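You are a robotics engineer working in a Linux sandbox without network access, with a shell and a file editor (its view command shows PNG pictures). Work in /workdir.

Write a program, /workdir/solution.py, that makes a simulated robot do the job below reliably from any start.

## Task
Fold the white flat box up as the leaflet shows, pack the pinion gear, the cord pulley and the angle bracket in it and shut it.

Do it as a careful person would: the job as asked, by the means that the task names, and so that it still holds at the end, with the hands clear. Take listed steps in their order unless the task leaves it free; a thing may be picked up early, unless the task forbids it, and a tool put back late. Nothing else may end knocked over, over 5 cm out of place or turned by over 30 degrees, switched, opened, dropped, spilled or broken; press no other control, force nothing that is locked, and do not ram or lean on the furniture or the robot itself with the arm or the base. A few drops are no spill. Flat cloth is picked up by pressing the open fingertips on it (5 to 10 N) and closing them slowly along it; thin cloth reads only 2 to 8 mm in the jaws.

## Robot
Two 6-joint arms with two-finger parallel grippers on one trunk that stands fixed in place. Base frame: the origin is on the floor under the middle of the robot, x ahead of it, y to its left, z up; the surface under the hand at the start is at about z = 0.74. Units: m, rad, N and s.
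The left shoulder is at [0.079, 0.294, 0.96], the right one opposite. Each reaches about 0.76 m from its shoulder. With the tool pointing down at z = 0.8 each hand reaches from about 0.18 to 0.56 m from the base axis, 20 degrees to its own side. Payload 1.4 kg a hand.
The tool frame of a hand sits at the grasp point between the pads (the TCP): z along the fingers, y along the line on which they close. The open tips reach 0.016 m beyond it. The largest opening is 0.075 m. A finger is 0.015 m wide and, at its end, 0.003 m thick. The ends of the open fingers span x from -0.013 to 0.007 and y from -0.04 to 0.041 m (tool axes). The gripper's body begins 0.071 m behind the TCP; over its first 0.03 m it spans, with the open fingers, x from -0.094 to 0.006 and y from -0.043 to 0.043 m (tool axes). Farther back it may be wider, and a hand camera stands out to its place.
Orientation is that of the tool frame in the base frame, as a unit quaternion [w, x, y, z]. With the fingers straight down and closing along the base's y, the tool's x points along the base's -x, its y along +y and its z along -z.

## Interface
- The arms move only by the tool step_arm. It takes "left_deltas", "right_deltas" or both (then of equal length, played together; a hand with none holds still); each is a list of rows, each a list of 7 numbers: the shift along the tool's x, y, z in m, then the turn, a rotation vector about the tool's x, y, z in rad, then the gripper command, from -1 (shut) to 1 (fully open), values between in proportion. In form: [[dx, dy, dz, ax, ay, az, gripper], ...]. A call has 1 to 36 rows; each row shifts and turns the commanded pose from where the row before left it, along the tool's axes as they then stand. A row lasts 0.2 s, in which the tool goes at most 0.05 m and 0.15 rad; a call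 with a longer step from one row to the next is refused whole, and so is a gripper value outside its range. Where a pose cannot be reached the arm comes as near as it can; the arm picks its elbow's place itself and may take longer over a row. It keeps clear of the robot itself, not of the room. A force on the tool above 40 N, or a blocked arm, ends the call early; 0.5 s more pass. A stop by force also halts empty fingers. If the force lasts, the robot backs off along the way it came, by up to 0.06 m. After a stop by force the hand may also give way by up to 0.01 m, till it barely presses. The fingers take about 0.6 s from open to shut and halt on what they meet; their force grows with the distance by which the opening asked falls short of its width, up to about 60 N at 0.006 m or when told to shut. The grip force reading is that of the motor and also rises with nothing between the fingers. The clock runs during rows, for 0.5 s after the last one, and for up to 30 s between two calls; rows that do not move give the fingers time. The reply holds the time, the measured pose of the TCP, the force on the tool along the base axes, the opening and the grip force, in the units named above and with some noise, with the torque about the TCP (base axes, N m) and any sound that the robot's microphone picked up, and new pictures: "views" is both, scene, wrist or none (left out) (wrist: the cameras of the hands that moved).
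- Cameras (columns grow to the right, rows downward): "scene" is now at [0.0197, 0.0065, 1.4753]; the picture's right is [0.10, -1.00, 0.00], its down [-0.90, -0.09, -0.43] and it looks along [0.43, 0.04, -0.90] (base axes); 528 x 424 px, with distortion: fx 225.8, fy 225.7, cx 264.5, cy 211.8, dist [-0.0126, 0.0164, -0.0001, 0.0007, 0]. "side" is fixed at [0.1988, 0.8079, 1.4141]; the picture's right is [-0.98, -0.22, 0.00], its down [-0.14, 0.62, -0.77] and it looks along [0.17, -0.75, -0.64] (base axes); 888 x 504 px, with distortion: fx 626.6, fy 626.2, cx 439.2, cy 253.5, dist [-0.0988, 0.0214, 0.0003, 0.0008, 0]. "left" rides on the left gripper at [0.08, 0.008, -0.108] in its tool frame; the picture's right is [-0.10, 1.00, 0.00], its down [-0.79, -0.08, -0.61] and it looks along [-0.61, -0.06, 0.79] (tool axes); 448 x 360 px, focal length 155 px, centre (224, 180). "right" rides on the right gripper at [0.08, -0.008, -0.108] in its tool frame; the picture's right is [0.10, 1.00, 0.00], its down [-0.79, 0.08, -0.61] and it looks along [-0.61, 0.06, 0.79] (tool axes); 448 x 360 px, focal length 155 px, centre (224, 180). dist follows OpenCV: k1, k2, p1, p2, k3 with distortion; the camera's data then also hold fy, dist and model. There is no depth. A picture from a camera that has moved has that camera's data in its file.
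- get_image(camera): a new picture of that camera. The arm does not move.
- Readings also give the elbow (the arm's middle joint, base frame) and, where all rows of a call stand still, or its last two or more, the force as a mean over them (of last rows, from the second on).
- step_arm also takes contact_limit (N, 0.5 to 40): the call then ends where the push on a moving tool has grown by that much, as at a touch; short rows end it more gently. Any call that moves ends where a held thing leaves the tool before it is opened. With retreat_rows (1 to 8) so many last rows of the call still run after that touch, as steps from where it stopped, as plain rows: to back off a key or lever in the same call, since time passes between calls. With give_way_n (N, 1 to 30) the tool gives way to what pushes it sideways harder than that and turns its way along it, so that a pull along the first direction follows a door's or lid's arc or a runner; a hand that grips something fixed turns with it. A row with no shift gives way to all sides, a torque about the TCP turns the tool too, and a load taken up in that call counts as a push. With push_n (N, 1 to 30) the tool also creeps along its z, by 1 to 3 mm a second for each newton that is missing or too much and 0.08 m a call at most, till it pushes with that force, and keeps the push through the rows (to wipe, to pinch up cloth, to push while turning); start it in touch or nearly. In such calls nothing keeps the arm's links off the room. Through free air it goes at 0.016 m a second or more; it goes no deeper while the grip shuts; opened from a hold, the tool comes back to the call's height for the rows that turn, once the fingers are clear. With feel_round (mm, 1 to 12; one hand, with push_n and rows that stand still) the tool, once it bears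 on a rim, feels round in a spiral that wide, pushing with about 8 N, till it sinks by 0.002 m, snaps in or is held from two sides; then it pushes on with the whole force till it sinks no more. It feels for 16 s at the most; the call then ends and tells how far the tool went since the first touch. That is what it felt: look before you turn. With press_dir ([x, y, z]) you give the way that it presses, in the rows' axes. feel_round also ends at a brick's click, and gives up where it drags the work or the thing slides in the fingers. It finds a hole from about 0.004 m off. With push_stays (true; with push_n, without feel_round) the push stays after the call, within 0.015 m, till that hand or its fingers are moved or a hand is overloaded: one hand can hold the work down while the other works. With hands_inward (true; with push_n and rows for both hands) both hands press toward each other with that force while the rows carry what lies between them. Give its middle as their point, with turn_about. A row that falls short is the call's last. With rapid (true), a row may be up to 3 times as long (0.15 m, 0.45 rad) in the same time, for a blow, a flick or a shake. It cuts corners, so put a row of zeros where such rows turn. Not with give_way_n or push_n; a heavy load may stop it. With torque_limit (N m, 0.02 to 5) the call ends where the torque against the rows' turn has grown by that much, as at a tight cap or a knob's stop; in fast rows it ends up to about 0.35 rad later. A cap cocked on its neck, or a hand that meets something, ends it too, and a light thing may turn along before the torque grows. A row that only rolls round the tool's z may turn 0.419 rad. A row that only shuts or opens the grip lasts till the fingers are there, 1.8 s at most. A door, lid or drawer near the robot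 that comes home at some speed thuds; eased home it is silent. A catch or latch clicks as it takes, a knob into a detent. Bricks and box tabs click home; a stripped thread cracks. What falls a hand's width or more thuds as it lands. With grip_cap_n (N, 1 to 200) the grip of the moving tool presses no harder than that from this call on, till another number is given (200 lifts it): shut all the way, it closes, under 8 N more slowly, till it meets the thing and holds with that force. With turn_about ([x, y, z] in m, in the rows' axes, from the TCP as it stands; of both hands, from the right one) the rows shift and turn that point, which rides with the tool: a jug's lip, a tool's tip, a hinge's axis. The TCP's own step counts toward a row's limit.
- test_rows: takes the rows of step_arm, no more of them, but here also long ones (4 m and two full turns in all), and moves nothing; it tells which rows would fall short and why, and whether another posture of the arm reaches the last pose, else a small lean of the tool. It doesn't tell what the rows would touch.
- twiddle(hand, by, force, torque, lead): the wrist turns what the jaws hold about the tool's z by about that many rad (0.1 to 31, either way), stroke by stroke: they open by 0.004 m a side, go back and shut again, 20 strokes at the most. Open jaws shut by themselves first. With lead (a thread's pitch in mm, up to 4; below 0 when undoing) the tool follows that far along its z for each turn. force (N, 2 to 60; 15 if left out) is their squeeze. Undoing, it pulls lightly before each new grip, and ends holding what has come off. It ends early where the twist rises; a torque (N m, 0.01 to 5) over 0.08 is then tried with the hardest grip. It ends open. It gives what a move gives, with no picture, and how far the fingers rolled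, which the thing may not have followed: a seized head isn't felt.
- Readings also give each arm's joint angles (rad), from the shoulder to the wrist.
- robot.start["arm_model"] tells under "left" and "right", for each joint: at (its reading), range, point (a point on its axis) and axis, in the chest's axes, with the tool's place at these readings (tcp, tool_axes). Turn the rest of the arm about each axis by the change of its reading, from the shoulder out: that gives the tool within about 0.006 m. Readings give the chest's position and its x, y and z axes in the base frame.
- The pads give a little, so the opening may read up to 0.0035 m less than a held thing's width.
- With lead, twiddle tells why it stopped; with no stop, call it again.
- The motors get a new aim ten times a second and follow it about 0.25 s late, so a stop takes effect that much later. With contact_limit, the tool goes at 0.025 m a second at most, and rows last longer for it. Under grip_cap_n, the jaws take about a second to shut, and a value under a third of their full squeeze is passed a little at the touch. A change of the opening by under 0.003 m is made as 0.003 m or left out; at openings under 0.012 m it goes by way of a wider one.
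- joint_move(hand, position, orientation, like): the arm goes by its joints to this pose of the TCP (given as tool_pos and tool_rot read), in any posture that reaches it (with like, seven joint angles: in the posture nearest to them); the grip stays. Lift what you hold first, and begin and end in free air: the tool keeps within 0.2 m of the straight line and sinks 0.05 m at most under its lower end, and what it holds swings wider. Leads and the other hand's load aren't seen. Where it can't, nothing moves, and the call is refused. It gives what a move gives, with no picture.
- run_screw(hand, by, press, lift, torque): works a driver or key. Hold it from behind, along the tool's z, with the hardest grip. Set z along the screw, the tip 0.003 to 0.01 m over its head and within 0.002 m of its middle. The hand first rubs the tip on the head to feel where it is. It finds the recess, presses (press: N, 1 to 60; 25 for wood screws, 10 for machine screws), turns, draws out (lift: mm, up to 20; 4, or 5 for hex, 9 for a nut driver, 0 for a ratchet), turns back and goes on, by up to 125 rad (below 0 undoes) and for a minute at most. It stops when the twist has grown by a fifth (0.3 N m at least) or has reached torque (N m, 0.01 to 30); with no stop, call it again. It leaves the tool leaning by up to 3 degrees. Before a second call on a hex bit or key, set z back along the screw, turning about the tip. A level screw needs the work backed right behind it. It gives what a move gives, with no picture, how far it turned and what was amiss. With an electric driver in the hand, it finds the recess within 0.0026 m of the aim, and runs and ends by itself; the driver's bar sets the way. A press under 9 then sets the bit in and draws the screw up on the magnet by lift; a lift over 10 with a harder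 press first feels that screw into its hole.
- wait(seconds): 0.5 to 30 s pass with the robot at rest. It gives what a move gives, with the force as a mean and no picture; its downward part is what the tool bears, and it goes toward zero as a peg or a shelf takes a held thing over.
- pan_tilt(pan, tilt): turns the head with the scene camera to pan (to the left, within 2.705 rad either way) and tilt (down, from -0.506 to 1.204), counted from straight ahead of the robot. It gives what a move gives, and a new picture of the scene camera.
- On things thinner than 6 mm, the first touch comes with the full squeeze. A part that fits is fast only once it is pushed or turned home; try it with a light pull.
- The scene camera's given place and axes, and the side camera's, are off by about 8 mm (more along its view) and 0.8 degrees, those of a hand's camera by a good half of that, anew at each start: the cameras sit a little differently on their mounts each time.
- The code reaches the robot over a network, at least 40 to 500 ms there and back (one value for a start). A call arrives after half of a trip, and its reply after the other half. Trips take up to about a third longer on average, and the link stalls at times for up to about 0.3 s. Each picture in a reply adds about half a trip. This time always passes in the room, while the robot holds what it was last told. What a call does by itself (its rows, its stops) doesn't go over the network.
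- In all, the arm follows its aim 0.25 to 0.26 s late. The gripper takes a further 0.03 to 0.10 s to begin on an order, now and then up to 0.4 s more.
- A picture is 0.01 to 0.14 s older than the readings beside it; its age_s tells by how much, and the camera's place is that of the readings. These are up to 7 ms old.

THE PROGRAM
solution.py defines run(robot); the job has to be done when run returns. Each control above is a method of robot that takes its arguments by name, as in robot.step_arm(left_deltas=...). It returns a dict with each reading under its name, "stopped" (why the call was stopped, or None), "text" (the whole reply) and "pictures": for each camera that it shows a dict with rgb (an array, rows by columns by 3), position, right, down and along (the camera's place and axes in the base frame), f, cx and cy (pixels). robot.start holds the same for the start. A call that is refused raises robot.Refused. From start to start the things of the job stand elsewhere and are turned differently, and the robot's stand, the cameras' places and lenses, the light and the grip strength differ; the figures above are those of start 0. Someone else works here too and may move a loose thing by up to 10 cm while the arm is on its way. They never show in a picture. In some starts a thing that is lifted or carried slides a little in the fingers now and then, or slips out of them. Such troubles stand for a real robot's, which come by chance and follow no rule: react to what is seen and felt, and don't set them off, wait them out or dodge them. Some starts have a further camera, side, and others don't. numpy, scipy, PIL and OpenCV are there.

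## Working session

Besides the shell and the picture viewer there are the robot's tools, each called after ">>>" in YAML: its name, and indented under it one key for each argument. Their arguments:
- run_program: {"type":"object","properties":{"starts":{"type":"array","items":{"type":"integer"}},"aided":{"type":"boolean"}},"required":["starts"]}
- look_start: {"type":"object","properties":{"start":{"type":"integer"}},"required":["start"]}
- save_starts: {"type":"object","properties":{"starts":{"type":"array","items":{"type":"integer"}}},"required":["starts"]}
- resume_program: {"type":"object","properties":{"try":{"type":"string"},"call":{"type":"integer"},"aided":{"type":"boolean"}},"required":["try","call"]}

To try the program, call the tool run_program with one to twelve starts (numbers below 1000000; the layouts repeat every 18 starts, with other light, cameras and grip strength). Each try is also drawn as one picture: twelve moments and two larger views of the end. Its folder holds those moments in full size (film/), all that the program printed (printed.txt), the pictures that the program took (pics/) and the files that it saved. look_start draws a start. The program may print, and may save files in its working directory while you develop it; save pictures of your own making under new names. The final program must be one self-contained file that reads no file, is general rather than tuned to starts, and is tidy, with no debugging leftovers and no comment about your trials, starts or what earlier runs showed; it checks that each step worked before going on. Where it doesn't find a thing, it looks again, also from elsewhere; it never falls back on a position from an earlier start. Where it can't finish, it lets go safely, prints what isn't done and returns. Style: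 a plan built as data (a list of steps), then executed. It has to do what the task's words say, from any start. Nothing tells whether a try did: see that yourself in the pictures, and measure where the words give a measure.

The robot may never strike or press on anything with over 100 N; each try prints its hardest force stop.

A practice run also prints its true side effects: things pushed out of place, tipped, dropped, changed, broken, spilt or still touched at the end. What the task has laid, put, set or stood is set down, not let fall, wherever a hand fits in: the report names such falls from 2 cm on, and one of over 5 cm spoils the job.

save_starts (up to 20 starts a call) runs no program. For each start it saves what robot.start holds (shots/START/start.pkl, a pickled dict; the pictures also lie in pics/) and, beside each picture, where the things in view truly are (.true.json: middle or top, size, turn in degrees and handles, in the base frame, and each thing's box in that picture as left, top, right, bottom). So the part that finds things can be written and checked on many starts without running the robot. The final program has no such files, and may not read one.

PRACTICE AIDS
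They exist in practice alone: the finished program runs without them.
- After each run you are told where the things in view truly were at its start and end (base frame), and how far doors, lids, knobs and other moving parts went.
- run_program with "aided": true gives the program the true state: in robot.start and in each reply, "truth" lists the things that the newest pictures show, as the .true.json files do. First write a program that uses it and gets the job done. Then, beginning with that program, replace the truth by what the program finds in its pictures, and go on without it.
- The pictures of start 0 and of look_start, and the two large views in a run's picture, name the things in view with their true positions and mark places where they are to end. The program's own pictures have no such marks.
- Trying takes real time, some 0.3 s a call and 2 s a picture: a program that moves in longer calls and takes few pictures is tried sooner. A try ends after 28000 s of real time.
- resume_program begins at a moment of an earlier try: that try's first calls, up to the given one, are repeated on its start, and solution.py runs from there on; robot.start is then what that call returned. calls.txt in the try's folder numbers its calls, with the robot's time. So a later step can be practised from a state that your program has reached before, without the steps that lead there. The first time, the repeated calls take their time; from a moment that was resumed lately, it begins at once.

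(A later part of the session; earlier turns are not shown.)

```bash
cd /workdir; cat src/a_geo.py src/b_box.py src/c_arm.py
```

```text
"""Folds a flat mailer box, packs three printed parts in it and shuts it.

PLAN, at the end of the file, lists the steps. A Kalman filter follows the box, its
hinge angles and the errors of the arms and cameras through the pictures.

Box frame: the origin is the middle of the base, u runs to the right, v toward the lid,
z up. Lengths in this frame are in mm and angles in degrees; the robot's are in m and rad.
"""
import contextlib
import copy
import math
import re
from collections import namedtuple
from dataclasses import dataclass, field, replace

import cv2
import numpy as np
from scipy.spatial import ConvexHull
from scipy.spatial.transform import Rotation

MM = 1e-3
TABLE = 0.74
UP = np.array([0.0, 0.0, 1.0])
HANDS = ('left', 'right')
OTHER = {'left': 'right', 'right': 'left'}
SIGN = {'left': -1, 'right': 1}
norm = np.linalg.norm


class Trouble(Exception):
    """A step did not work."""


# ---------------------------------------------------------------- geometry

def sin(degrees):
    return math.sin(math.radians(degrees))


def cos(degrees):
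    return math.cos(math.radians(degrees))


def wrap(degrees):
    return (degrees + 180) % 360 - 180


def cross(a, b):
    a, b = np.asarray(a).T, np.asarray(b).T
    return np.array([a[1] * b[2] - a[2] * b[1], a[2] * b[0] - a[0] * b[2], a[0] * b[1] - a[1] * b[0]]).T


def dot(a, b):
    return (a * b).sum(-1)


def unit(vectors):
    return vectors / (norm(vectors, axis=-1, keepdims=True) + 1e-12)


def rotation(vector):
    return cv2.Rodrigues(np.array(vector, float))[0]


def rotation_vector(matrix):
    skew = np.array([matrix[2, 1] - matrix[1, 2], matrix[0, 2] - matrix[2, 0], matrix[1, 0] - matrix[0, 1]]) / 2
    sine, cosine = math.sqrt(skew @ skew), (matrix.trace() - 1) / 2
    if cosine < -0.9:
        return Rotation.from_matrix(matrix).as_rotvec()
    return skew * (math.atan2(sine, cosine) / sine if sine > 1e-9 else 1)


def about_x(degrees):
    return rotation([math.radians(degrees), 0, 0])


def about_y(degrees):
    return rotation([0, math.radians(degrees), 0])


def about_z(degrees):
    return rotation([0, 0, math.radians(degrees)])


def squared_up(columns):
    return Rotation.from_matrix(np.array(columns, float).T).as_matrix()


def block(xs, ys, zs):
    return [(x, y, z) for x in xs for y in ys for z in zs]


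def box_frame(pose):
    """Origin and axes of the box frame for a pose (x, y, yaw)."""
    return np.array([pose[0], pose[1], TABLE]), about_z(pose[2])


@dataclass
class Camera:
    """A camera with OpenCV's lens model; the columns of axes are right, down and along."""
    lens: dict
    position: np.ndarray
    axes: np.ndarray

    def depth(self, points):
        return (points - self.position) @ self.axes[:, 2]

    def project(self, points):
        local = (np.asarray(points) - self.position) @ self.axes
        depth = np.maximum(local[..., 2], 0.005)
        x, y = local[..., 0] / depth, local[..., 1] / depth
        k1, k2, p1, p2, k3 = self.lens.get('dist', np.zeros(5))
        r2 = np.minimum(x * x + y * y, 3)
        swell = 1 + r2 * (k1 + r2 * (k2 + r2 * k3))
        x, y = (x * swell + 2 * p1 * x * y + p2 * (r2 + 2 * x * x),
                y * swell + 2 * p2 * x * y + p1 * (r2 + 2 * y * y))
        focus = self.lens['f']
        return np.stack([focus * x + self.lens['cx'], self.lens.get('fy', focus) * y + self.lens['cy']], -1)

    def on_level(self, pixels, height):
        """Where the rays through pixels meet a level plane; far away for rays that do not."""
        focus = self.lens['f']
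        inner = np.array([[focus, 0, self.lens['cx']], [0, self.lens.get('fy', focus), self.lens['cy']], [0, 0, 1]])
        flat = cv2.undistortPoints(np.array(pixels, float).reshape(-1, 1, 2), inner,
                                   np.array(self.lens.get('dist', np.zeros(5)), float))[:, 0]
        return self.through(self.position + np.c_[flat, np.ones(len(flat))] @ self.axes.T, height)

    def through(self, points, height):
        rays = points - self.position
        return self.position + rays * (height - self.position[2]) / np.minimum(rays[..., 2:], -1e-4)

    def nudged(self, change):
        return Camera(self.lens, self.position + change[:3], rotation(change[3:6]) @ self.axes)


# ---------------------------------------------------------------- the box

HALF_CARD = 1.4
Panel = namedtuple('Panel', 'parent hinge outward corners')


def cut_pattern():
    """The blank's panels, each with the one it hangs on, a point of its hinge and its outline."""
    def whole(half):
        return half + [(-u, v) for u, v in half[::-1]]

    tabbed = [(30, -140), (31, -143), (64, -143), (65, -140), (81, -140), (83.5, -106.5)]
    panels = {
        'base': Panel(None, (0, 0), (0, 0), whole([(86.5, -62.5), (86.5, 62.5)])),
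        'front wall': Panel('base', (0, -62.5), (0, -1), whole([(87, -100), (87, -62.5)])),
        'wall top': Panel('front wall', (0, -100), (0, -1), whole([(83.5, -106.5), (83.5, -100)])),
        'inner wall': Panel('wall top', (0, -106.5), (0, -1), whole(tabbed)),
        'back wall': Panel('base', (0, 62.5), (0, 1), whole([(87, 62.5), (87, 100)])),
        'lid': Panel('back wall', (0, 100), (0, 1), whole([(83, 100), (83, 216)])),
        'lid flap': Panel('lid', (0, 216), (0, 1), whole([(78, 216), (66, 244.5)]))}
    side = [(86.5, -59.5), (124, -59.5), (124, 59.5), (86.5, 59.5)]
    ear = [(90, 59.5), (121.5, 59.5), (121.5, 86), (112, 105), (90, 105)]
    wing = [(82, 107), (95, 113.5), (104.5, 125.5), (111, 139), (111, 197.5), (82, 208)]
    for half, k in SIGN.items():
        panels[f'{half} side'] = Panel('base', (86.5 * k, 0), (k, 0), [(k * u, v) for u, v in side][::k])
        panels[f'{half} lid wing'] = Panel('lid', (82 * k, 0), (k, 0), [(k * u, v) for u, v in wing][::k])
        for end, j in (('back', 1), ('front', -1)):
            corners = [(k * u, j * v) for u, v in ear][::k * j]
            panels[f'{half} {end} ear'] = Panel(f'{half} side', (0, 59.5 * j), (0, j), corners)
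    return panels


PANELS = cut_pattern()
NAMES = list(PANELS)
HINGES = NAMES[1:]


def hinge_axis(name):
    du, dv = PANELS[name].outward
    return np.array([dv, -du, 0.0])


def fold(name, angles):
    """Turn and shift that take a panel's points on the flat blank to the box frame."""
    panel = PANELS[name]
    if panel.parent is None:
        return np.eye(3), HALF_CARD * UP
    turn, shift = fold(panel.parent, angles)
    bend = rotation(math.radians(angles.get(name, 0)) * hinge_axis(name))
    hinge = np.array([*panel.hinge, 0.0])
    return turn @ bend, shift + turn @ (hinge - bend @ hinge)


def lineage(name):
    return [name] + lineage(PANELS[name].parent) if name else []


class Blank:
    """The flat blank as a map of its panels, 2 cells a mm, and as points along their edges."""

    def __init__(self):
        self.cells = np.zeros((1040, 1040), np.uint8)
        points, outward, owner = [], [], []
        for i, panel in enumerate(PANELS.values()):
            corners = np.array(panel.corners, float)
            cv2.fillPoly(self.cells, [np.int32(corners * 2 + 520)], i + 1)
            for a, b in zip(corners, np.roll(corners, -1, 0)):
                along, count = unit(b - a), int((norm(b - a) - 3) / 4)
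                for k in range(count):
                    points.append([*((a + b) / 2 + along * 4 * (k - (count - 1) / 2)), 0])
                    outward.append([along[1], -along[0], 0])
                    owner.append(i)
        self.points, self.outward, self.owner = np.array(points), np.array(outward), np.array(owner)
        beyond = self.panel_at(self.points + 1.5 * self.outward)
        self.carries = np.array([[hinge in lineage(name) for hinge in HINGES] for name in NAMES])
        self.creased = np.array([j >= 0 and (PANELS[NAMES[i]].parent == NAMES[j] or PANELS[NAMES[j]].parent == NAMES[i])
                                 for i, j in zip(self.owner, beyond)])

    def panel_at(self, flat):
        cell = np.clip(flat[..., :2] * 2 + 520.5, 0, 1039).astype(int)
        return self.cells[cell[..., 1], cell[..., 0]].astype(int) - 1


BLANK = Blank()


class Shape:
    """The box as it lies in the room, for a pose and its hinge angles."""

    def __init__(self, pose, angles):
        self.origin, axes = box_frame(pose)
        folds = [fold(name, angles) for name in NAMES]
        self.turn = np.array([axes @ turn for turn, _ in folds])
        self.shift = np.array([self.origin + axes @ shift * MM for _, shift in folds])

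    def outlines(self):
        return [np.array(panel.corners) * MM @ turn[:, :2].T + shift
                for panel, turn, shift in zip(PANELS.values(), self.turn, self.shift)]

    def edges(self):
        """The edge points, with their outward directions and their panels' normals."""
        turn = self.turn[BLANK.owner]
        points = np.einsum('nij,nj->ni', turn, BLANK.points * MM) + self.shift[BLANK.owner]
        return points, np.einsum('nij,nj->ni', turn, BLANK.outward), turn[:, :, 2]

    def first_hit(self, eye, points):
        """How far behind each point the ray from the eye first meets card; inf where it does not."""
        rays = points - eye
        start = np.einsum('pi,pij->pj', eye - self.shift, self.turn)[:, None]
        way = rays @ self.turn
        share = -start[..., 2] / np.where(abs(way[..., 2]) < 1e-9, 1e-9, way[..., 2])
        met = BLANK.panel_at((start + share[..., None] * way) / MM) == np.arange(len(NAMES))[:, None]
        return (np.where(met & (share > 0), share, np.inf).min(0) - 1) * norm(rays, axis=1)

    def in_slot(self, points):
        u, v, _ = ((points - self.origin) @ self.turn[0] / MM).T
        return (abs(abs(u) - 47.5) < 21) & (abs(v + 54.8) < 5)

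    def rates(self, points, owner, directions):
        """How far points move along directions per unit of x, y, yaw and each hinge angle."""
        turn, shift = self.turn[1:], self.shift[1:]
        axes = np.array([t @ hinge_axis(name) for t, name in zip(turn, HINGES)])
        pivots = shift + np.array([t[:, :2] @ PANELS[name].hinge for t, name in zip(turn, HINGES)]) * MM
        bends = cross(points, directions) @ axes.T - directions @ cross(axes, pivots).T
        yaw = cross(points - self.origin, directions)[:, 2]
        return np.c_[directions[:, :2], np.radians(yaw), np.radians(bends) * BLANK.carries[owner]]


# ---------------------------------------------------------------- the arms

OPEN = 0.075
TIP = np.array([0, 0, 0.0165])
JOINTS = [0, 1, 3, 4, 5, 6]
STIFFNESS = np.array([80, 80, 80, 10, 10, 10.0])
FRICTION = np.radians([0.27, 0.72, 0.6, 0.45, 0.52, 0.46])
SAG = np.radians([0, 0.07, 0.1, 0.8, 1.0, 0])
GIVE = 0.55 * SAG
MASSES = np.array([1.47, 0.98, 0.47, 0.4, 0.6])
MOUNT = {'left': (np.array([0.08, 0.008, -0.108]), rotation([-0.4975, -0.548, 1.6016])),
         'right': (np.array([0.08, -0.008, -0.108]), rotation([-0.5335, -0.4835, 1.4152]))}
SQUARE = -90


def upright(face=0, lean=0, pitch=0):
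    """Axes of a tool that points down, in the box frame.

    The fingers flare toward +v, turned by face; the hand's top leans along the line
    on which they close by lean, and toward the flare by pitch.
    """
    return about_z(face) @ about_y(lean) @ about_x(-pitch) @ about_z(90) @ np.diag([-1.0, 1, -1])


def pointing(along, flare):
    """Axes of a tool whose fingers point along one direction and flare toward another."""
    z = unit(np.array(along, float))
    x = -unit(flare - z * (z @ flare))
    return np.c_[x, cross(z, x), z]


def hand_pieces(opening):
    """The hand as convex pieces in the tool frame: two fingers, body, motor and camera."""
    pieces, half = [], opening / MM / 2
    for k in (-1, 1):
        sections = ((-4, 2.5, 16.5), (-24, 7, -7), (-90, 24, -45), (-94, 24, -71))
        pieces.append([p for x, thick, z in sections for p in block((x, 6), (k * half, k * (half + thick)), (z,))])
    pieces += [block((-94, 6), (-46, 46), (-101, -68)), block((-76, -12), (-32, 32), (-215, -101)),
               block((72, 98), (-19, 19), (-128, -102))]
    return [np.array(piece) * MM for piece in pieces]


def finger(offset):
    """The spot on the line through the fingertips that lies so many mm along the tool's y."""
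    return TIP + [0, offset * MM, 0]


@dataclass
class Aim:
    """Where a point of the tool is to be, with the tool's axes, its opening and the force to exert.

    spot is that point in tool axes; the force acts at lever from it. A free aim is
    reached by the joints' shortest way, any other in a straight line.
    """
    place: np.ndarray
    axes: np.ndarray
    grip: float = None
    force: np.ndarray = (0, 0, 0)
    spot: np.ndarray = field(default_factory=TIP.copy)
    lever: np.ndarray = (0, 0, 0)
    free: bool = False

    def __post_init__(self):
        for name in ('place', 'force', 'spot', 'lever'):
            setattr(self, name, np.array(getattr(self, name), float))

    def but(self, **changes):
        return replace(self, **changes)

    def moved(self, shift, **changes):
        return replace(self, place=self.place + shift, **changes)

    def eased(self, shift=0):
        return self.moved(shift, force=(0, 0, 0), free=False)

    @property
    def tcp(self):
        return self.place - self.axes @ self.spot

    def clearance(self, points):
        """How far the hand stays from the nearest of some points."""
        local = (points - self.tcp) @ self.axes
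        facets = (ConvexHull(piece).equations for piece in hand_pieces(self.grip))
        return min((local @ planes[:, :3].T + planes[:, 3]).max(1).min(initial=1) for planes in facets)

    def closes_on(self, other):
        """Whether one finger stays put while the other closes in."""
        return self.spot[1] * other.spot[1] > 0 and 0 < other.grip < self.grip

    def toward(self, other, share):
        def mix(a, b):
            return a + (b - a) * share

        start = self
        if not np.allclose(self.spot[::2], other.spot[::2]) or self.spot[1] * other.spot[1] <= 0:
            start = self.but(place=self.tcp + self.axes @ other.spot, spot=other.spot)
        return Aim(mix(start.place, other.place),
                   self.axes @ rotation(rotation_vector(self.axes.T @ other.axes) * share),
                   mix(self.grip, other.grip) if other.grip > 0 else 0, mix(self.force, other.force),
                   mix(start.spot, other.spot), mix(self.lever, other.lever))


class Chain:
    """An arm's six joints as the robot describes them."""

    def __init__(self, model, chest, chest_axes):
        self.zero = np.array(model['at'])[JOINTS]
        self.limits = np.array(model['range'])[JOINTS]
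        self.points = np.array(model['point'])[JOINTS] @ chest_axes.T + chest
        self.axes = unit(np.array(model['axis'])[JOINTS]) @ chest_axes.T
        self.tcp = chest_axes @ model['tcp'] + chest
        self.tool = chest_axes @ squared_up(model['tool_axes'])

    def frames(self, joints):
        """Place and axes of the tool, and a point and the axis of each joint."""
        turn, shift, points, axes = np.eye(3), np.zeros(3), [], []
        for point, axis, angle in zip(self.points, self.axes, joints - self.zero):
            points.append(turn @ point + shift)
            axes.append(turn @ axis)
            turn = turn @ rotation(axis * angle)
            shift = points[-1] - turn @ point
        return turn @ self.tcp + shift, turn @ self.tool, np.array(points), np.array(axes)

    def pose(self, joints):
        return self.frames(joints)[:2]

    def jacobian(self, joints, spot=(0, 0, 0)):
        tcp, tool, points, axes = self.frames(joints)
        return np.vstack([cross(axes, tcp + tool @ spot - points).T, axes.T])

    def reach(self, tcp, tool, joints):
        """Joint angles for a pose, searched from the given ones, and whether they were found."""
        for _ in range(40):
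            place, turn, points, axes = self.frames(joints)
            error = np.r_[tcp - place, 0.2 * rotation_vector(tool @ turn.T)]
            if norm(error) < 1e-5:
                break
            rates = np.vstack([cross(axes, place - points).T, 0.2 * axes.T])
            step = np.linalg.solve(rates.T @ rates + 1e-5 * np.eye(6), rates.T @ error)
            joints = joints + step * min(1, 0.4 / abs(step).max())
        return joints, norm(error) < 1e-3

    def weight(self, joints):
        """The torques that the arm's own weight puts on its joints."""
        tcp, tool, points, axes = self.frames(joints)
        middles = np.vstack([(points[1:4] + points[2:5]) / 2, points[5], tcp + tool @ [-0.044, 0, -0.08]])
        levers = np.array([MASSES[max(j - 1, 0):] @ (middles[max(j - 1, 0):] - points[j]) for j in range(6)])
        return dot(axes, cross(levers, -9.81 * UP))


class Arm:
    """One soft arm: where its tool truly is, and the commands that bring it to an aim.

    errors holds the joints' offsets, the shift and turn of the camera's mount and the
    joints' extra sag under weight; the tracker estimates them.
    """

    def __init__(self, hand, reply):
        self.hand = hand
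        self.chain = Chain(reply['arm_model'][hand], np.array(reply['chest position']), squared_up(reply['chest axes']))
        self.errors = np.zeros(18)
        self.read(reply)
        self.restart(OPEN)

    def read(self, reply):
        joints = np.array(reply[f'{self.hand}_joint angles'])[JOINTS]
        rates = self.chain.jacobian(joints)[:3]
        miss = np.array(reply[f'{self.hand}_tool_pos']) - self.chain.pose(joints)[0]
        self.joints = joints + rates.T @ np.linalg.solve(rates @ rates.T + 0.03 * np.eye(3), miss)
        self.width = reply[f'{self.hand}_grip_width']

    def restart(self, grip):
        """Takes the present reading as the command."""
        self.wanted = self.sent = self.joints
        self.command = self.chain.pose(self.joints)
        self.heading = np.zeros(6)
        tcp, axes = self.chain.pose(self.joints + self.slack(self.joints))
        self.aim = Aim(tcp + axes @ TIP, axes, grip)

    def slack(self, joints):
        return self.errors[:6] + (SAG + self.errors[12:]) * self.chain.weight(joints)

    def load(self):
        """The joint torques beyond friction."""
        lag = self.sent - self.joints
        return STIFFNESS * (lag - np.clip(lag, -FRICTION, FRICTION))

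    def true_joints(self):
        return self.joints + self.slack(self.joints) - GIVE * self.load()

    def true_place(self):
        tcp, axes = self.chain.pose(self.true_joints())
        return tcp + axes @ self.aim.spot

    def rates(self, spot):
        """How a point of the tool shifts and turns with each of the errors."""
        joints = self.chain.jacobian(self.true_joints(), spot)
        return np.c_[joints, np.zeros((6, 6)), joints * self.chain.weight(self.joints)]

    def camera(self, lens):
        """The hand's camera, and how it shifts and turns with each of the errors."""
        tcp, axes = self.chain.pose(self.true_joints())
        spot, turn = MOUNT[self.hand]
        spot = spot + self.errors[6:9]
        rates = self.rates(spot)
        rates[:3, 6:9] = rates[3:, 9:12] = axes
        return Camera(lens, tcp + axes @ spot, axes @ rotation(self.errors[9:12]) @ turn), rates

    def solve(self, aim, seed=None):
        """Joint angles for an aim, and how far they stay from the limits (-1: out of reach)."""
        chain = self.chain
        if seed is None:
            dx, dy, _ = aim.tcp - chain.points[0]
            seed = np.array([math.atan2(dy, dx) * np.sign(chain.axes[0, 2]), 0.6, 1.3, 1.0, 1.57, 0])
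            _, tool, _, axes = chain.frames(seed)
            seed[5] = np.clip(np.sign(axes[5] @ tool[:, 2]) * rotation_vector(tool.T @ aim.axes)[2], -2, 2)
        joints, found = chain.reach(aim.tcp, aim.axes, seed + self.slack(seed))
        joints = joints - self.slack(joints - self.errors[:6])
        return joints, min(*(joints - chain.limits[:, 0]), *(chain.limits[:, 1] - joints)) if found else -1

    def reachable(self, aims):
        """The aims up to the first one that is out of reach."""
        joints = self.wanted
        for i, aim in enumerate(aims):
            joints, margin = self.solve(aim, joints)
            if margin < 0.05:
                return aims[:i]
        return aims

    def row(self, joints, aim):
        """The next row of step_arm: leads the joints by their friction and by the force asked."""
        moment = cross(aim.axes @ aim.spot + aim.lever, aim.force)
        torques = self.chain.jacobian(joints).T @ np.r_[aim.force, moment]
        joints = joints + GIVE * torques
        grip = self.aim.grip if self.aim.closes_on(aim) else aim.grip
        self.heading = np.clip(self.heading + (joints - self.wanted) / math.radians(0.08), -1, 1)
        self.aim, self.wanted = aim, joints
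        self.sent = joints + self.heading * FRICTION + torques / STIFFNESS
        (tcp, axes), (last_tcp, last_axes) = self.chain.pose(self.sent), self.command
        shift, turn = last_axes.T @ (tcp - last_tcp), rotation_vector(last_axes.T @ axes)
        share = min(1, 0.049 / (norm(shift) + 1e-9), 0.147 / (norm(turn) + 1e-9))
        self.command = last_tcp + last_axes @ shift * share, last_axes @ rotation(turn * share)
        return np.r_[shift * share, turn * share, np.clip(2 * grip / OPEN - 1, -1, 1)].tolist()


class Rig:
    """Moves both arms through lists of aims."""

    def __init__(self, robot):
        self.robot = robot
        self.arms = {hand: Arm(hand, robot.start) for hand in HANDS}
        self.clicks = 0

    def call(self, control, **arguments):
        reply = getattr(self.robot, control)(**arguments)
        self.clicks += sum(line.count('click') for line in reply['text'].splitlines() if line.startswith('heard'))
        for hand, arm in self.arms.items():
            if f'{hand}_joint angles' in reply:
                arm.read(reply)
        return reply

    def wait(self, seconds):
        self.call('wait', seconds=seconds)

    def solved(self, hand, aim, seed):
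        joints, margin = self.arms[hand].solve(aim, seed)
        if margin < 0.04:
            raise Trouble(f'the {hand} hand cannot reach {np.round(aim.place, 3)}')
        return joints

    def rows_needed(self, hand, joints, start, goal, speed, turn):
        if goal.free:
            way = np.linspace(joints, self.solved(hand, goal, None), 7)
            poses = [self.arms[hand].chain.pose(q) for q in way]
            return max(6 * max(norm(p - q) / 0.04, norm(rotation_vector(a.T @ b)) / 0.125)
                       for (p, a), (q, b) in zip(poses, poses[1:]))
        length, angle = norm(goal.tcp - start.tcp), norm(rotation_vector(start.axes.T @ goal.axes))
        push = norm((goal.force - start.force) * [1, 1, 0.4])
        return max(length / speed, angle / turn, push / 1.5, (length + 0.005 * push) / 0.04,
                   (angle + 0.02 * push) / 0.135, (start.grip - goal.grip) / 0.004 * start.closes_on(goal))

    def path(self, ways, speed, turn):
        """For each row, the number of the aim that it leads to and each hand's joint angles and aim."""
        rows = [(0, {hand: (self.arms[hand].wanted, self.arms[hand].aim) for hand in ways})]
        for i in range(max(map(len, ways.values()))):
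            starts, goals = rows[-1][1], {}
            for hand, way in ways.items():
                start = starts[hand][1]
                goal = way[i] if i < len(way) and way[i] else start.but(free=False)
                goals[hand] = goal.but(grip=start.grip) if goal.grip is None else goal
            count = math.ceil(max(1, *(self.rows_needed(hand, *starts[hand], goal, speed, turn) - 1e-6
                                       for hand, goal in goals.items())))
            ends = {hand: self.solved(hand, goal, None) for hand, goal in goals.items() if goal.free}
            for share in np.arange(1, count + 1) / count:
                row = {}
                for hand, (joints, start) in starts.items():
                    aim = start.toward(goals[hand], share)
                    if hand in ends:
                        row[hand] = joints + (ends[hand] - joints) * share, aim
                    else:
                        row[hand] = self.solved(hand, aim, rows[-1][1][hand][0]), aim
                rows.append((i, row))
        return rows[1:]

    def move(self, ways, speed=0.025, turn=0.075, rest=1, cap=None):
        """Plays an aim, or a list of aims, for each hand; the hands reach their aims together.

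        None holds still for a row. speed and turn are per row, rest is the number of still
        rows at the end, and cap limits the grip.
        """
        ways = {hand: way if isinstance(way, list) else [way] for hand, way in ways.items()}
        for _ in range(6):
            rows = self.path(ways, speed, turn)
            ways = self.play(ways, rows + rows[-1:] * rest, cap)
            if not ways:
                return
        raise Trouble('the arms were stopped again and again')

    def play(self, ways, rows, cap):
        """Sends rows; returns what is left of the ways if card slipping from the jaws ends them early."""
        for first in range(0, len(rows), 36):
            part = rows[first:first + 36]
            arguments = {f'{hand}_deltas': [self.arms[hand].row(*row[hand]) for _, row in part] for hand in ways}
            try:
                reply = self.call('step_arm', **arguments, **({'grip_cap_n': cap} if cap else {}))
            except self.robot.Refused as refusal:
                self.anchor({hand: self.arms[hand].width for hand in ways})
                raise Trouble(f'a move was refused: {refusal}')
            if reply['stopped']:
                number = re.search(r'stopped in row (\d+)', reply['text'])
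                index, row = part[min(int(number[1]), len(part)) - 1 if number else 0]
                aims = {hand: row[hand][1] if hand in row else arm.aim for hand, arm in self.arms.items()}
                self.anchor({hand: aim.grip for hand, aim in aims.items()})
                if 'left the tool' not in reply['text']:
                    raise Trouble(f"an arm was {reply['stopped']}")
                return {hand: [aim] + ways.get(hand, [])[index:] for hand, aim in aims.items()
                        if hand in ways or aim.force.any()}
            if 'out of reach' in reply['text']:
                self.anchor({hand: self.arms[hand].aim.grip for hand in ways})
                raise Trouble('an arm fell short of its aim')
        return None

    def anchor(self, grips):
        """Sets the robot's command to where the arms are, after rows that it did not follow."""
        for hand, grip in grips.items():
            arm = self.arms[hand]
            arm.restart(grip)
            tcp, axes = arm.command
            with contextlib.suppress(self.robot.Refused):
                self.call('joint_move', hand=hand, position=tcp.tolist(), like=np.insert(arm.sent, 2, 0).tolist(),
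                          orientation=np.roll(Rotation.from_matrix(axes).as_quat(), 1).tolist())

    def shut_jaws(self, hand, cap):
        arm = self.arms[hand]
        arm.aim = arm.aim.but(grip=0)
        self.call('step_arm', grip_cap_n=cap, **{f'{hand}_deltas': [[0.0] * 6 + [-1.0]] * 2})
        return arm.width
```

```bash
cd /workdir; cat src/d_eye.py src/e_parts.py
```

```text
# ---------------------------------------------------------------- seeing the box

WORK_AREA = np.array([[0.24, -0.45], [0.60, 0.45]])
Edges = namedtuple('Edges', 'rates offsets weights expected owner')


def pick_up(image, pixels):
    """An image's values at sub-pixel places, given as rows by columns by 2."""
    return cv2.remap(image, np.float32(pixels - 0.5), None, cv2.INTER_LINEAR, borderMode=cv2.BORDER_CONSTANT)


def table_grid(xs, ys, cell):
    x, y = np.meshgrid(np.arange(*xs, cell), np.arange(*ys, cell), indexing='ij')
    return np.stack([x, y, np.full_like(x, TABLE)], -1)


def robot_mask(camera, size, rig):
    """1 where neither arm can be in the picture."""
    mask = np.ones(size, np.float32)
    for arm in rig.arms.values():
        tcp, axes, joints, _ = arm.chain.frames(arm.true_joints())
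        pieces = [piece @ axes.T + tcp for piece in hand_pieces(arm.width)]
        if norm(camera.position - tcp) < 0.15:
            pieces = pieces[:4]
        else:
            cube = np.array(block(*[(-0.035, 0.035)] * 3))
            pieces += [np.vstack([a + cube, b + cube]) for a, b in zip(joints, joints[1:])]
        for piece in pieces:
            piece = piece[camera.depth(piece) > 0.02]
            if len(piece) > 2:
                cv2.fillConvexPoly(mask, cv2.convexHull(np.int32(camera.project(piece))), 0)
    return cv2.erode(mask, np.ones((5, 5)), borderValue=0)


class View:
    """A picture, prepared for telling card from wood.

    pallor is the blue that is left once the wood's share of the red is taken off: it is
    near zero on wood and on cut edges, lit or not, and well above zero on the card's faces.
    """

    def __init__(self, rgb, camera, rig):
        self.rgb, self.camera = np.float32(rgb), camera
        self.free = robot_mask(camera, rgb.shape[:2], rig)
        red, _, blue = cv2.split(self.rgb)
        spots = table_grid(*WORK_AREA.T, 0.01)
        reds, blues, free = pick_up(cv2.merge([red, blue, self.free]), camera.project(spots)).T
        wood = (free > 0.9) & (camera.depth(spots).T > 0.03) & (reds > 60) & (blues < 0.7 * reds)
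        self.wood = np.median(blues[wood] / reds[wood]) if wood.sum() > 30 else 0.45
        self.shade = 0.7 * np.percentile(reds[wood], 70) if wood.sum() > 30 else 0
        pallor = (blue - self.wood * red) / (1 - self.wood)
        self.layers = cv2.merge([cv2.GaussianBlur(pallor, (0, 0), 0.5), cv2.GaussianBlur(red, (0, 0), 0.5), self.free])

    def cardness(self):
        """1 on what is coloured like card, -1 on wood, 0 on the rest."""
        pallor, red, free = cv2.split(self.layers)
        share = pallor / np.maximum(red, 1)
        return free * np.where(share < 0.35, -1.0 * (red > 50), 1.0 * (share < 1.4) * (pallor > 75))


def visible_edges(shape, camera, view):
    """The edge points that a picture should show, as a border against wood or as a dark line."""
    points, outward, normal = shape.edges()
    eye = camera.position
    sight = unit(points - eye)
    across = cross(sight, cross(normal, outward))
    spread = norm(across, axis=1)
    across = unit(across) * np.where(dot(across, outward) < 0, -1, 1)[:, None]
    pixels = camera.project(points)
    keep = (camera.depth(points) > 0.04) & (spread > 0.25) & (pick_up(view.free, pixels[None])[0] > 0.9)
    points, outward, normal, sight, across, pixels, spread, owner, creased = (
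        a[keep] for a in (points, outward, normal, sight, across, pixels, spread, BLANK.owner, BLANK.creased))
    step = camera.project(points + MM * across) - pixels
    scale = norm(step, axis=1)
    face = np.where(creased, HALF_CARD, -HALF_CARD * dot(normal, across) * np.sign(dot(normal, sight)))
    probes = [points + (k * (abs(face) + gap / scale) * MM)[:, None] * across for k, gap in ((0, 0), (-1, 2), (1, 1), (1, 4))]
    here, inside, *outside = shape.first_hit(eye, np.vstack(probes)).reshape(4, -1)
    outside = np.minimum(*outside)
    ground = camera.through(points, TABLE)[:, :2]
    on_wood = np.isinf(outside) & (abs(ground - WORK_AREA.mean(0)) < np.ptp(WORK_AREA, axis=0) / 2 + 0.03).all(1)
    shown = (here > -0.003) & np.isfinite(inside)
    border = shown & on_wood
    line = shown & ~on_wood & ~creased & (outside > 0.008) & (face * scale < -0.3)
    keep = border | line
    points = points + (face * border * MM)[:, None] * across
    weight = np.minimum(1, 4 * scale * spread / 3) * np.where(creased, 0.5, 1)
    return [a[keep] for a in (points, across, step / scale[:, None], scale, border, -face * scale, weight, owner)]


def edge_offsets(view, pixels, directions, border, reach):
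    """How far along each direction the nearest good edge of the expected kind lies; nan for none."""
    along = np.arange(-math.ceil(reach.max()) - 3.5, math.ceil(reach.max()) + 3.6, 0.5)
    pallor, red, free = cv2.split(pick_up(view.layers, pixels[:, None] + along[:, None] * directions[:, None]))

    def at(layer, shift):
        return layer[:, 7 + shift:layer.shape[1] - 7 + shift]

    inner, outer = at(pallor, -4), at(pallor, 4)
    fall = at(pallor, -1) - at(pallor, 1)
    is_border = ((inner > 0.5 * at(red, -4)) & (inner < 1.5 * at(red, -4)) & (inner > 35)
                 & (outer < 0.55 * inner) & (at(pallor, 6) < 0.5 * at(red, 6)) & (fall > 0.13 * inner))
    banks = np.minimum(np.maximum(at(pallor, -3), at(pallor, -6)), np.maximum(at(pallor, 3), at(pallor, 6)))
    floor = (at(pallor, -1) + at(pallor, 0) + at(pallor, 1)) / 3
    is_line = (banks > 35) & (floor < 0.75 * banks)
    signal = np.where(border[:, None], fall, -floor)
    before, peak, after = signal[:, :-2], signal[:, 1:-1], signal[:, 2:]
    good = (np.where(border[:, None], is_border, is_line) & (at(free, -5) * at(free, 5) > 0.9))[:, 1:-1]
    offsets = along[8:-8] + 0.25 * (before - after) / np.minimum(before - 2 * peak + after, -1e-6)
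    offsets[~(good & (peak >= before) & (peak > after)) | (abs(offsets) > reach[:, None])] = np.inf
    nearest = offsets[np.arange(len(offsets)), abs(offsets).argmin(1)]
    return np.where(np.isinf(nearest), np.nan, nearest)


def fingertip(rgb, guess):
    """The pixel of an open finger's very end, or None."""
    left, top = int(guess[0]) - 16, int(guess[1]) - 14
    patch = cv2.resize(np.float32(rgb[top:top + 36, left:left + 32].max(2)), None, fx=4, fy=4,
                       interpolation=cv2.INTER_CUBIC)
    dark, ground = np.percentile(patch[-24:], 15), np.median(patch[:16])
    for _ in range(2):
        labels = cv2.connectedComponents(np.uint8(patch < (dark + ground) / 2))[1]
        if not labels[-1].any() or ground < dark + 30:
            return None
        rows, columns = np.nonzero(labels == np.bincount(labels[-1][labels[-1] > 0]).argmax())
        end, columns = rows.min(), columns[rows < rows.min() + 8]
        if end < 12 or np.ptp(columns) > 28:
            return None
        middle = int(columns.mean())
        ground = np.median(patch[end - 12:end - 6, max(0, middle - 8):middle + 8])
    return np.array([left + (columns.mean() + 0.5) / 4, top + end / 4])


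class Tracker:
    """A Kalman filter over the box's pose and angles and the errors of the arms and cameras.

    The last seven values belong to one picture alone: a small shift and turn of its
    camera, and how far its blur moves the borders outward.
    """
    SLOTS = {'left': slice(0, 18), 'right': slice(18, 36), 'scene': slice(36, 42)}
    POSE, BOX, PICTURE = slice(42, 45), slice(42, 59), slice(59, 66)
    ARM_DOUBT = np.r_[[0.02, 0.035, 0.035], [0.045] * 3, [0.006, 0.004, 0.007], [0.01] * 3, np.radians([0.01, 0.04, 0.05, 0.3, 0.5, 0.01])]

    def __init__(self, rig):
        self.rig = rig
        self.state = np.zeros(66)
        self.doubt = np.diag(np.r_[self.ARM_DOUBT, self.ARM_DOUBT, [0.008] * 3, [0.012] * 3,
                                   0.03, 0.03, 5, [0.2] * len(HINGES), [1] * 7] ** 2)
        for hand in HANDS:
            self.trust_readings(hand)

    def trust_readings(self, hand):
        """A hand may be turned by degrees from its reading, but its tips are off by millimetres only."""
        arm = self.rig.arms[hand]
        joints, _ = arm.solve(Aim([0.33, -0.17 * SIGN[hand], TABLE], about_z(SQUARE) @ upright()))
        rates = arm.chain.jacobian(joints)[:3]
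        rates, miss = np.c_[rates, np.zeros((3, 6)), rates * arm.chain.weight(joints)], -rates @ arm.slack(joints)
        self.measure(self.SLOTS[hand], rates, miss, 0.004)

    @property
    def pose(self):
        return self.state[self.POSE].copy()

    @staticmethod
    def slot(hinge):
        return Tracker.POSE.stop + HINGES.index(hinge)

    def angle(self, hinge):
        return self.state[self.slot(hinge)]

    def spread(self, hinge):
        return math.sqrt(self.doubt[self.slot(hinge), self.slot(hinge)])

    def shape(self, state=None):
        values = (self.state if state is None else state)[self.BOX]
        return Shape(values[:3], dict(zip(HINGES, values[3:])))

    def forget(self, slots, values, spreads):
        self.state[slots], self.doubt[slots, :], self.doubt[:, slots] = values, 0, 0
        self.doubt[slots, slots] = np.square(spreads)

    def expect(self, angles, spread):
        """Hinges have been worked, and should now stand at about these angles."""
        self.forget([self.slot(hinge) for hinge in angles], list(angles.values()), spread)

    def expect_at(self, pose, spread=0.008):
        self.forget(np.r_[self.POSE], pose, [spread, spread, 500 * spread])

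    def nudge(self, shift):
        self.state[self.POSE][:2] += shift

    def loosen(self, shift):
        """The box may have slid by about this much, and its folds may have given a little."""
        slots = np.r_[self.POSE]
        self.doubt[slots, slots] += np.square([shift, shift, 400 * shift])
        slots = [self.slot(hinge) for hinge in HINGES if abs(self.angle(hinge)) > 4 and self.spread(hinge) < 4]
        self.doubt[slots, slots] += (400 * shift) ** 2

    def adopt(self, state, doubt):
        self.state, self.doubt = state, (doubt + doubt.T) / 2
        for hand, arm in self.rig.arms.items():
            (tcp, axes) = arm.chain.pose(arm.wanted + arm.slack(arm.wanted))
            arm.errors = state[self.SLOTS[hand]].copy()
            new_tcp, new_axes = arm.chain.pose(arm.wanted + arm.slack(arm.wanted))
            shift = new_tcp - tcp + (new_axes - axes) @ arm.aim.spot
            arm.aim = arm.aim.moved(shift, axes=new_axes @ axes.T @ arm.aim.axes)

    def measure(self, slots, rates, misses, noise):
        full = np.zeros((len(misses), len(self.state)))
        full[:, slots] = rates
        gain = self.doubt @ full.T @ np.linalg.inv(full @ self.doubt @ full.T + noise ** 2 * np.eye(len(misses)))
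        self.adopt(self.state + gain @ misses, self.doubt - gain @ full @ self.doubt)

    def feel(self, hand, height):
        """A fingertip bears on something of this height; returns whether it is about there."""
        arm = self.rig.arms[hand]
        miss = TABLE + height - arm.true_place()[2]
        if abs(miss) < 0.007:
            self.drift(hand)
            self.measure(self.SLOTS[hand], arm.rates(arm.aim.spot)[2:3], [miss], 0.0006)
        return abs(miss) < 0.007

    def drift(self, hand):
        """Leaves room for those errors of an arm that change with its posture."""
        slots = np.r_[self.SLOTS[hand]][:6]
        self.doubt[slots, slots] += np.radians([0.02, 0.04, 0.04, 0.08, 0.08, 0.05]) ** 2

    def sight_fingertips(self, hand, view):
        """Ties a hand's camera to its open fingertips."""
        def seen_from(errors):
            spot, turn = MOUNT[hand]
            return Camera(view.camera.lens, spot + errors[6:9], rotation(errors[9:12]) @ turn).project(tips).ravel()

        tips, errors = np.array([[5, -39.1, 16.5], [5, 39.1, 16.5]]) * MM, self.rig.arms[hand].errors
        guess = seen_from(errors)
        rates = np.array([seen_from(errors + step) - guess for step in 1e-5 * np.eye(18)]).T / 1e-5
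        found = [fingertip(view.rgb, pixel) for pixel in guess.reshape(2, 2)]
        if all(pixel is not None for pixel in found):
            misses, slots = np.ravel(found) - guess, self.SLOTS[hand]
            if misses @ np.linalg.solve(rates @ self.doubt[slots, slots] @ rates.T + 0.4 * np.eye(4), misses) < 25:
                self.measure(slots, rates, misses, 0.45)

    def camera(self, name, picture):
        lens = {key: picture[key] for key in ('f', 'fy', 'cx', 'cy', 'dist') if key in picture}
        if name in HANDS:
            return self.rig.arms[name].camera(lens)
        given = Camera(lens, np.array(picture['position']), squared_up([picture[k] for k in ('right', 'down', 'along')]))
        return given.nudged(self.state[self.SLOTS[name]]), np.eye(6)

    def view(self, name):
        picture = self.rig.call('get_image', camera=name)['pictures'][name]
        return View(picture['rgb'], self.camera(name, picture)[0], self.rig), picture

    def follow(self, name, view, picture, needed=0.55):
        """Fits the box to a picture; returns False, and learns nothing, if it is not there."""
        wobble = [0.0005] * 6
        if name in HANDS:
            self.drift(name)
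            strain = 1 + norm(self.rig.arms[name].load()[3:]) / 0.4
            wobble = [0.0006 * strain] * 3 + [0.003 * strain] * 3
        self.forget(np.r_[self.PICTURE], 0, wobble + [0.25])
        fit = Fit(self, name, view, *self.camera(name, picture))
        state, doubt = fit.best([hinge for hinge in HINGES if self.spread(hinge) > 9])
        self.agreement = fit.agreement(state)
        if self.agreement[0] < 15 or self.agreement[0] < needed * self.agreement[1]:
            return False
        view.camera = fit.camera_for(state)
        self.adopt(state, doubt)
        return True

    def candidates(self, view, yaws, near, radius):
        """The likeliest poses of the box within a radius of a place, from a top view of the table."""
        cell, half = 0.004, 75
        ground = table_grid(*((c - radius - half * cell, c + radius + half * cell) for c in near), cell)
        seen = pick_up(np.float32(view.cardness()), view.camera.project(ground))
        state, found = self.state.copy(), []
        for yaw in yaws:
            state[self.POSE] = *near, yaw
            stencil = np.zeros((2 * half + 1, 2 * half + 1), np.uint8)
            for outline in self.shape(state).outlines():
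                shadow = (view.camera.through(outline, TABLE)[:, :2] - near) / cell + half
                cv2.fillPoly(stencil, [np.int32(shadow[:, ::-1] * 8)], 1, shift=3)
            stencil = 3.0 * stencil - 2.0 * cv2.dilate(stencil, np.ones((11, 11)))
            scores = cv2.matchTemplate(seen, np.float32(stencil), cv2.TM_CCORR)
            i, j = np.unravel_index(scores.argmax(), scores.shape)
            found.append((scores[i, j], *ground[i + half, j + half, :2], yaw))
        poses = []
        for _, *pose in sorted(found, reverse=True):
            if all(abs(wrap(pose[2] - other[2])) > 15 for other in poses):
                poses.append(pose)
        return poses[:4]

    def locate(self, name, view, picture, yaws, near, radius):
        """Looks for the box afresh; returns whether it was found."""
        known, best, most = (self.state.copy(), self.doubt.copy()), None, 0
        for pose in self.candidates(view, yaws, np.array(near), radius):
            self.expect_at(pose)
            if self.follow(name, copy.copy(view), picture, needed=0.7) and self.agreement[0] > most:
                best, most = (self.state, self.doubt), self.agreement[0]
            self.adopt(known[0].copy(), known[1])
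        self.adopt(*(best or known))
        return best is not None


class Fit:
    """The fit of the tracker's state to the card's edges in one picture."""

    def __init__(self, tracker, name, view, camera, camera_rates):
        self.tracker, self.view, self.camera = tracker, view, camera
        self.prior, self.doubt = tracker.state.copy(), tracker.doubt
        self.knowledge = np.linalg.inv(self.doubt)
        self.camera_rates = np.zeros((6, len(self.prior)))
        self.camera_rates[:, tracker.SLOTS[name]] = camera_rates
        self.camera_rates[:, -7:-1] = np.eye(6)
        self.noise = 1.0 if name in HANDS else 0.6

    def camera_for(self, state):
        return self.camera.nudged(self.camera_rates @ (state - self.prior))

    def edges(self, state, reach):
        """The edges found within reach (px) of where a state puts them, and how they move with it.

        The line along a shaded wall's top may show only as the border of the card behind it.
        """
        shape, camera = self.tracker.shape(state), self.camera_for(state)
        points, across, directions, scale, border, half, weights, owner = visible_edges(shape, camera, self.view)
        if not len(points):
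            return Edges(np.zeros((0, len(state))), *np.zeros((4, 0)))
        rates = -np.c_[across, cross(points - camera.position, across)] @ self.camera_rates
        rates[:, Tracker.BOX] = shape.rates(points, owner, across)
        rates *= (scale / MM)[:, None]
        rates[:, -1] = border
        reach = np.minimum(reach, 1.5 + 3 * np.sqrt(dot(rates @ self.doubt, rates)))
        pixels = camera.project(points) + state[-1] * border[:, None] * directions
        offsets = edge_offsets(self.view, pixels, directions, border, reach)
        shaded = ~border & np.isnan(offsets)
        if shaded.any():
            rims = pixels + half[:, None] * directions
            offsets[shaded] = -edge_offsets(self.view, rims[shaded], -directions[shaded], shaded[shaded], reach[shaded])
        found = points + across * (np.nan_to_num(offsets) / scale * MM)[:, None]
        offsets[~border & shape.in_slot(camera.through(found, TABLE + 0.002))] = np.nan
        lit = pick_up(self.view.layers, (pixels - 2.5 * directions)[None])[0, :, 1] > self.view.shade
        return Edges(rates, offsets, weights, border & (lit | np.isfinite(offsets)), owner)

    def settle(self, state, reaches):
        """Moves a state onto the edges, looking less and less far for them."""
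        for reach in reaches:
            edges = self.edges(state, reach)
            found = np.isfinite(edges.offsets)
            rates, offsets, step = edges.rates[found], edges.offsets[found], np.zeros(len(state))
            for tolerance in np.maximum(0.6 * self.noise, reach / np.array([2, 4, 6, 8])):
                weights = edges.weights[found] / (1 + ((offsets - rates @ step) / tolerance) ** 2)
                weights /= max(self.noise, reach / 5) ** 2
                knowledge = self.knowledge + rates.T @ (weights[:, None] * rates)
                step = np.linalg.solve(knowledge, rates.T @ (weights * offsets) + self.knowledge @ (self.prior - state))
            state = state + step
        return state, np.linalg.inv(knowledge)

    def agreement(self, state):
        """How much of the border is found, and how much should be; in deep shade it need not be."""
        edges = self.edges(state, 1.5)
        return (edges.weights * edges.expected) @ np.isfinite(edges.offsets), edges.weights @ edges.expected

    def score(self, state, reach=1.5):
        edges = self.edges(state, reach)
        support = np.nan_to_num(1.4 - 0.5 * (edges.offsets / reach) ** 2) - 0.4
        return edges.weights @ support - (state - self.prior) @ self.knowledge @ (state - self.prior)

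    def best(self, unsure):
        """The best state and its doubt; the unsure hinges are tried through their whole range."""
        state = max((self.settle(self.prior, reaches)[0] for reaches in ((24, 12, 6, 3), (5, 3))), key=self.score)
        for hinge in unsure:
            slot = self.tracker.slot(hinge)
            span = min(2.5 * self.tracker.spread(hinge), 110)
            trials = np.tile(state, (2 * int(span / 5) + 2, 1))
            trials[1:, slot] = self.prior[slot] + 5 * np.arange(-int(span / 5), int(span / 5) + 1)
            state, _ = self.settle(max(trials, key=lambda trial: self.score(trial, 3)), (4,))
        return self.settle(state, (3, 2))


# ---------------------------------------------------------------- seeing the parts

Part = namedtuple('Part', 'coloured pieces width is_round')
Sighting = namedtuple('Sighting', 'x y yaw match')


def disc(radius, height):
    return [(radius * cos(a), radius * sin(a), z) for a in range(0, 360, 20) for z in (0, height)]


PARTS = {
    'pinion gear': Part(lambda r, g, b: (r > 1.58 * g) & (b < 0.65 * g) & (r > 60),
                        [disc(20, 12), disc(10, 22)], 0.039, True),
    'cord pulley': Part(lambda r, g, b: (b > 1.2 * g) & (r > 1.15 * g) & (b > 35), [disc(19, 20)], 0.037, True),
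    'angle bracket': Part(lambda r, g, b: (r < 0.78 * g) & (b < 0.9 * g) & (g > 35),
                          [block((-21, 21), (-14, 14), (0, 4)), block((-21, -17), (-14, 14), (0, 22)),
                           block((-17,), (-2, 2), (4, 20)) + block((15,), (-2, 2), (4,))], 0.0275, False)}


def middle_of(mask):
    moments = cv2.moments(mask, True)
    return np.array([moments['m10'], moments['m01']]) / max(moments['m00'], 1) + 0.5


def fit_part(part, view, patch, corner, zoom):
    """Lays the part's outline over a patch of its colour, trying each way it may be turned."""
    camera = view.camera
    size = patch.shape[::-1]
    free = cv2.warpAffine(view.free, np.c_[zoom * np.eye(2), -zoom * corner], size) > 0.5
    patch = patch * free

    def below(mask):
        return camera.on_level(corner + middle_of(mask) / zoom, TABLE + 0.01)[0, :2]

    def outline(x, y, yaw):
        origin, axes = box_frame((x, y, yaw))
        canvas = np.zeros_like(patch)
        for piece in part.pieces:
            pixels = (camera.project(np.array(piece) * MM @ axes.T + origin) - corner) * zoom - 0.5
            cv2.fillConvexPoly(canvas, cv2.convexHull(np.int32(pixels * 4)), 1, shift=2)
        return canvas * free

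    def tried(yaw):
        place = below(patch)
        for _ in range(2):
            drawn = outline(*place, yaw)
            place = place + (below(patch) - below(drawn)) * drawn.any()
        drawn = outline(*place, yaw)
        return Sighting(*place, yaw, (drawn & patch).sum() / max((drawn | patch).sum(), 1))

    if part.is_round:
        return tried(0)
    rough = max(map(tried, range(-180, 180, 12)), key=lambda seen: seen.match)
    return max(map(tried, rough.yaw + np.arange(-8, 9, 2)), key=lambda seen: seen.match)


def find_part(name, view):
    """Where a picture shows a part on the table or in the box; None if it does not."""
    part, camera, zoom, best = PARTS[name], view.camera, 3, None
    mask = np.uint8(part.coloured(*cv2.split(view.rgb)) & (view.free > 0))
    _, _, boxes, middles = cv2.connectedComponentsWithStats(cv2.morphologyEx(mask, cv2.MORPH_CLOSE, np.ones((3, 3))))
    for (left, top, wide, high, area), middle in zip(boxes[1:], middles[1:]):
        place = camera.on_level(middle, TABLE + 0.01)[0]
        across = 0.04 * camera.lens['f'] / max(camera.depth(place), 0.01)
        if not (0.1 < place[0] < 0.75 and abs(place[1]) < 0.6 and max(0.12 * across ** 2, 12) < area < 3 * across ** 2):
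            continue
        margin = int(across / 2) + 3
        corner = np.maximum([left - margin, top - margin], 0)
        close = view.rgb[corner[1]:top + high + margin, corner[0]:left + wide + margin]
        patch = np.uint8(part.coloured(*cv2.split(cv2.resize(close, None, fx=zoom, fy=zoom))))
        patch = cv2.morphologyEx(patch, cv2.MORPH_OPEN, np.ones((3, 3)))
        if part.is_round and patch.any():
            cv2.fillConvexPoly(patch, cv2.convexHull(cv2.findNonZero(patch)), 1)
        seen = fit_part(part, view, patch, corner, zoom) if patch.any() else None
        if seen and seen.match > (best.match if best else 0.35):
            best = seen
    return best
```

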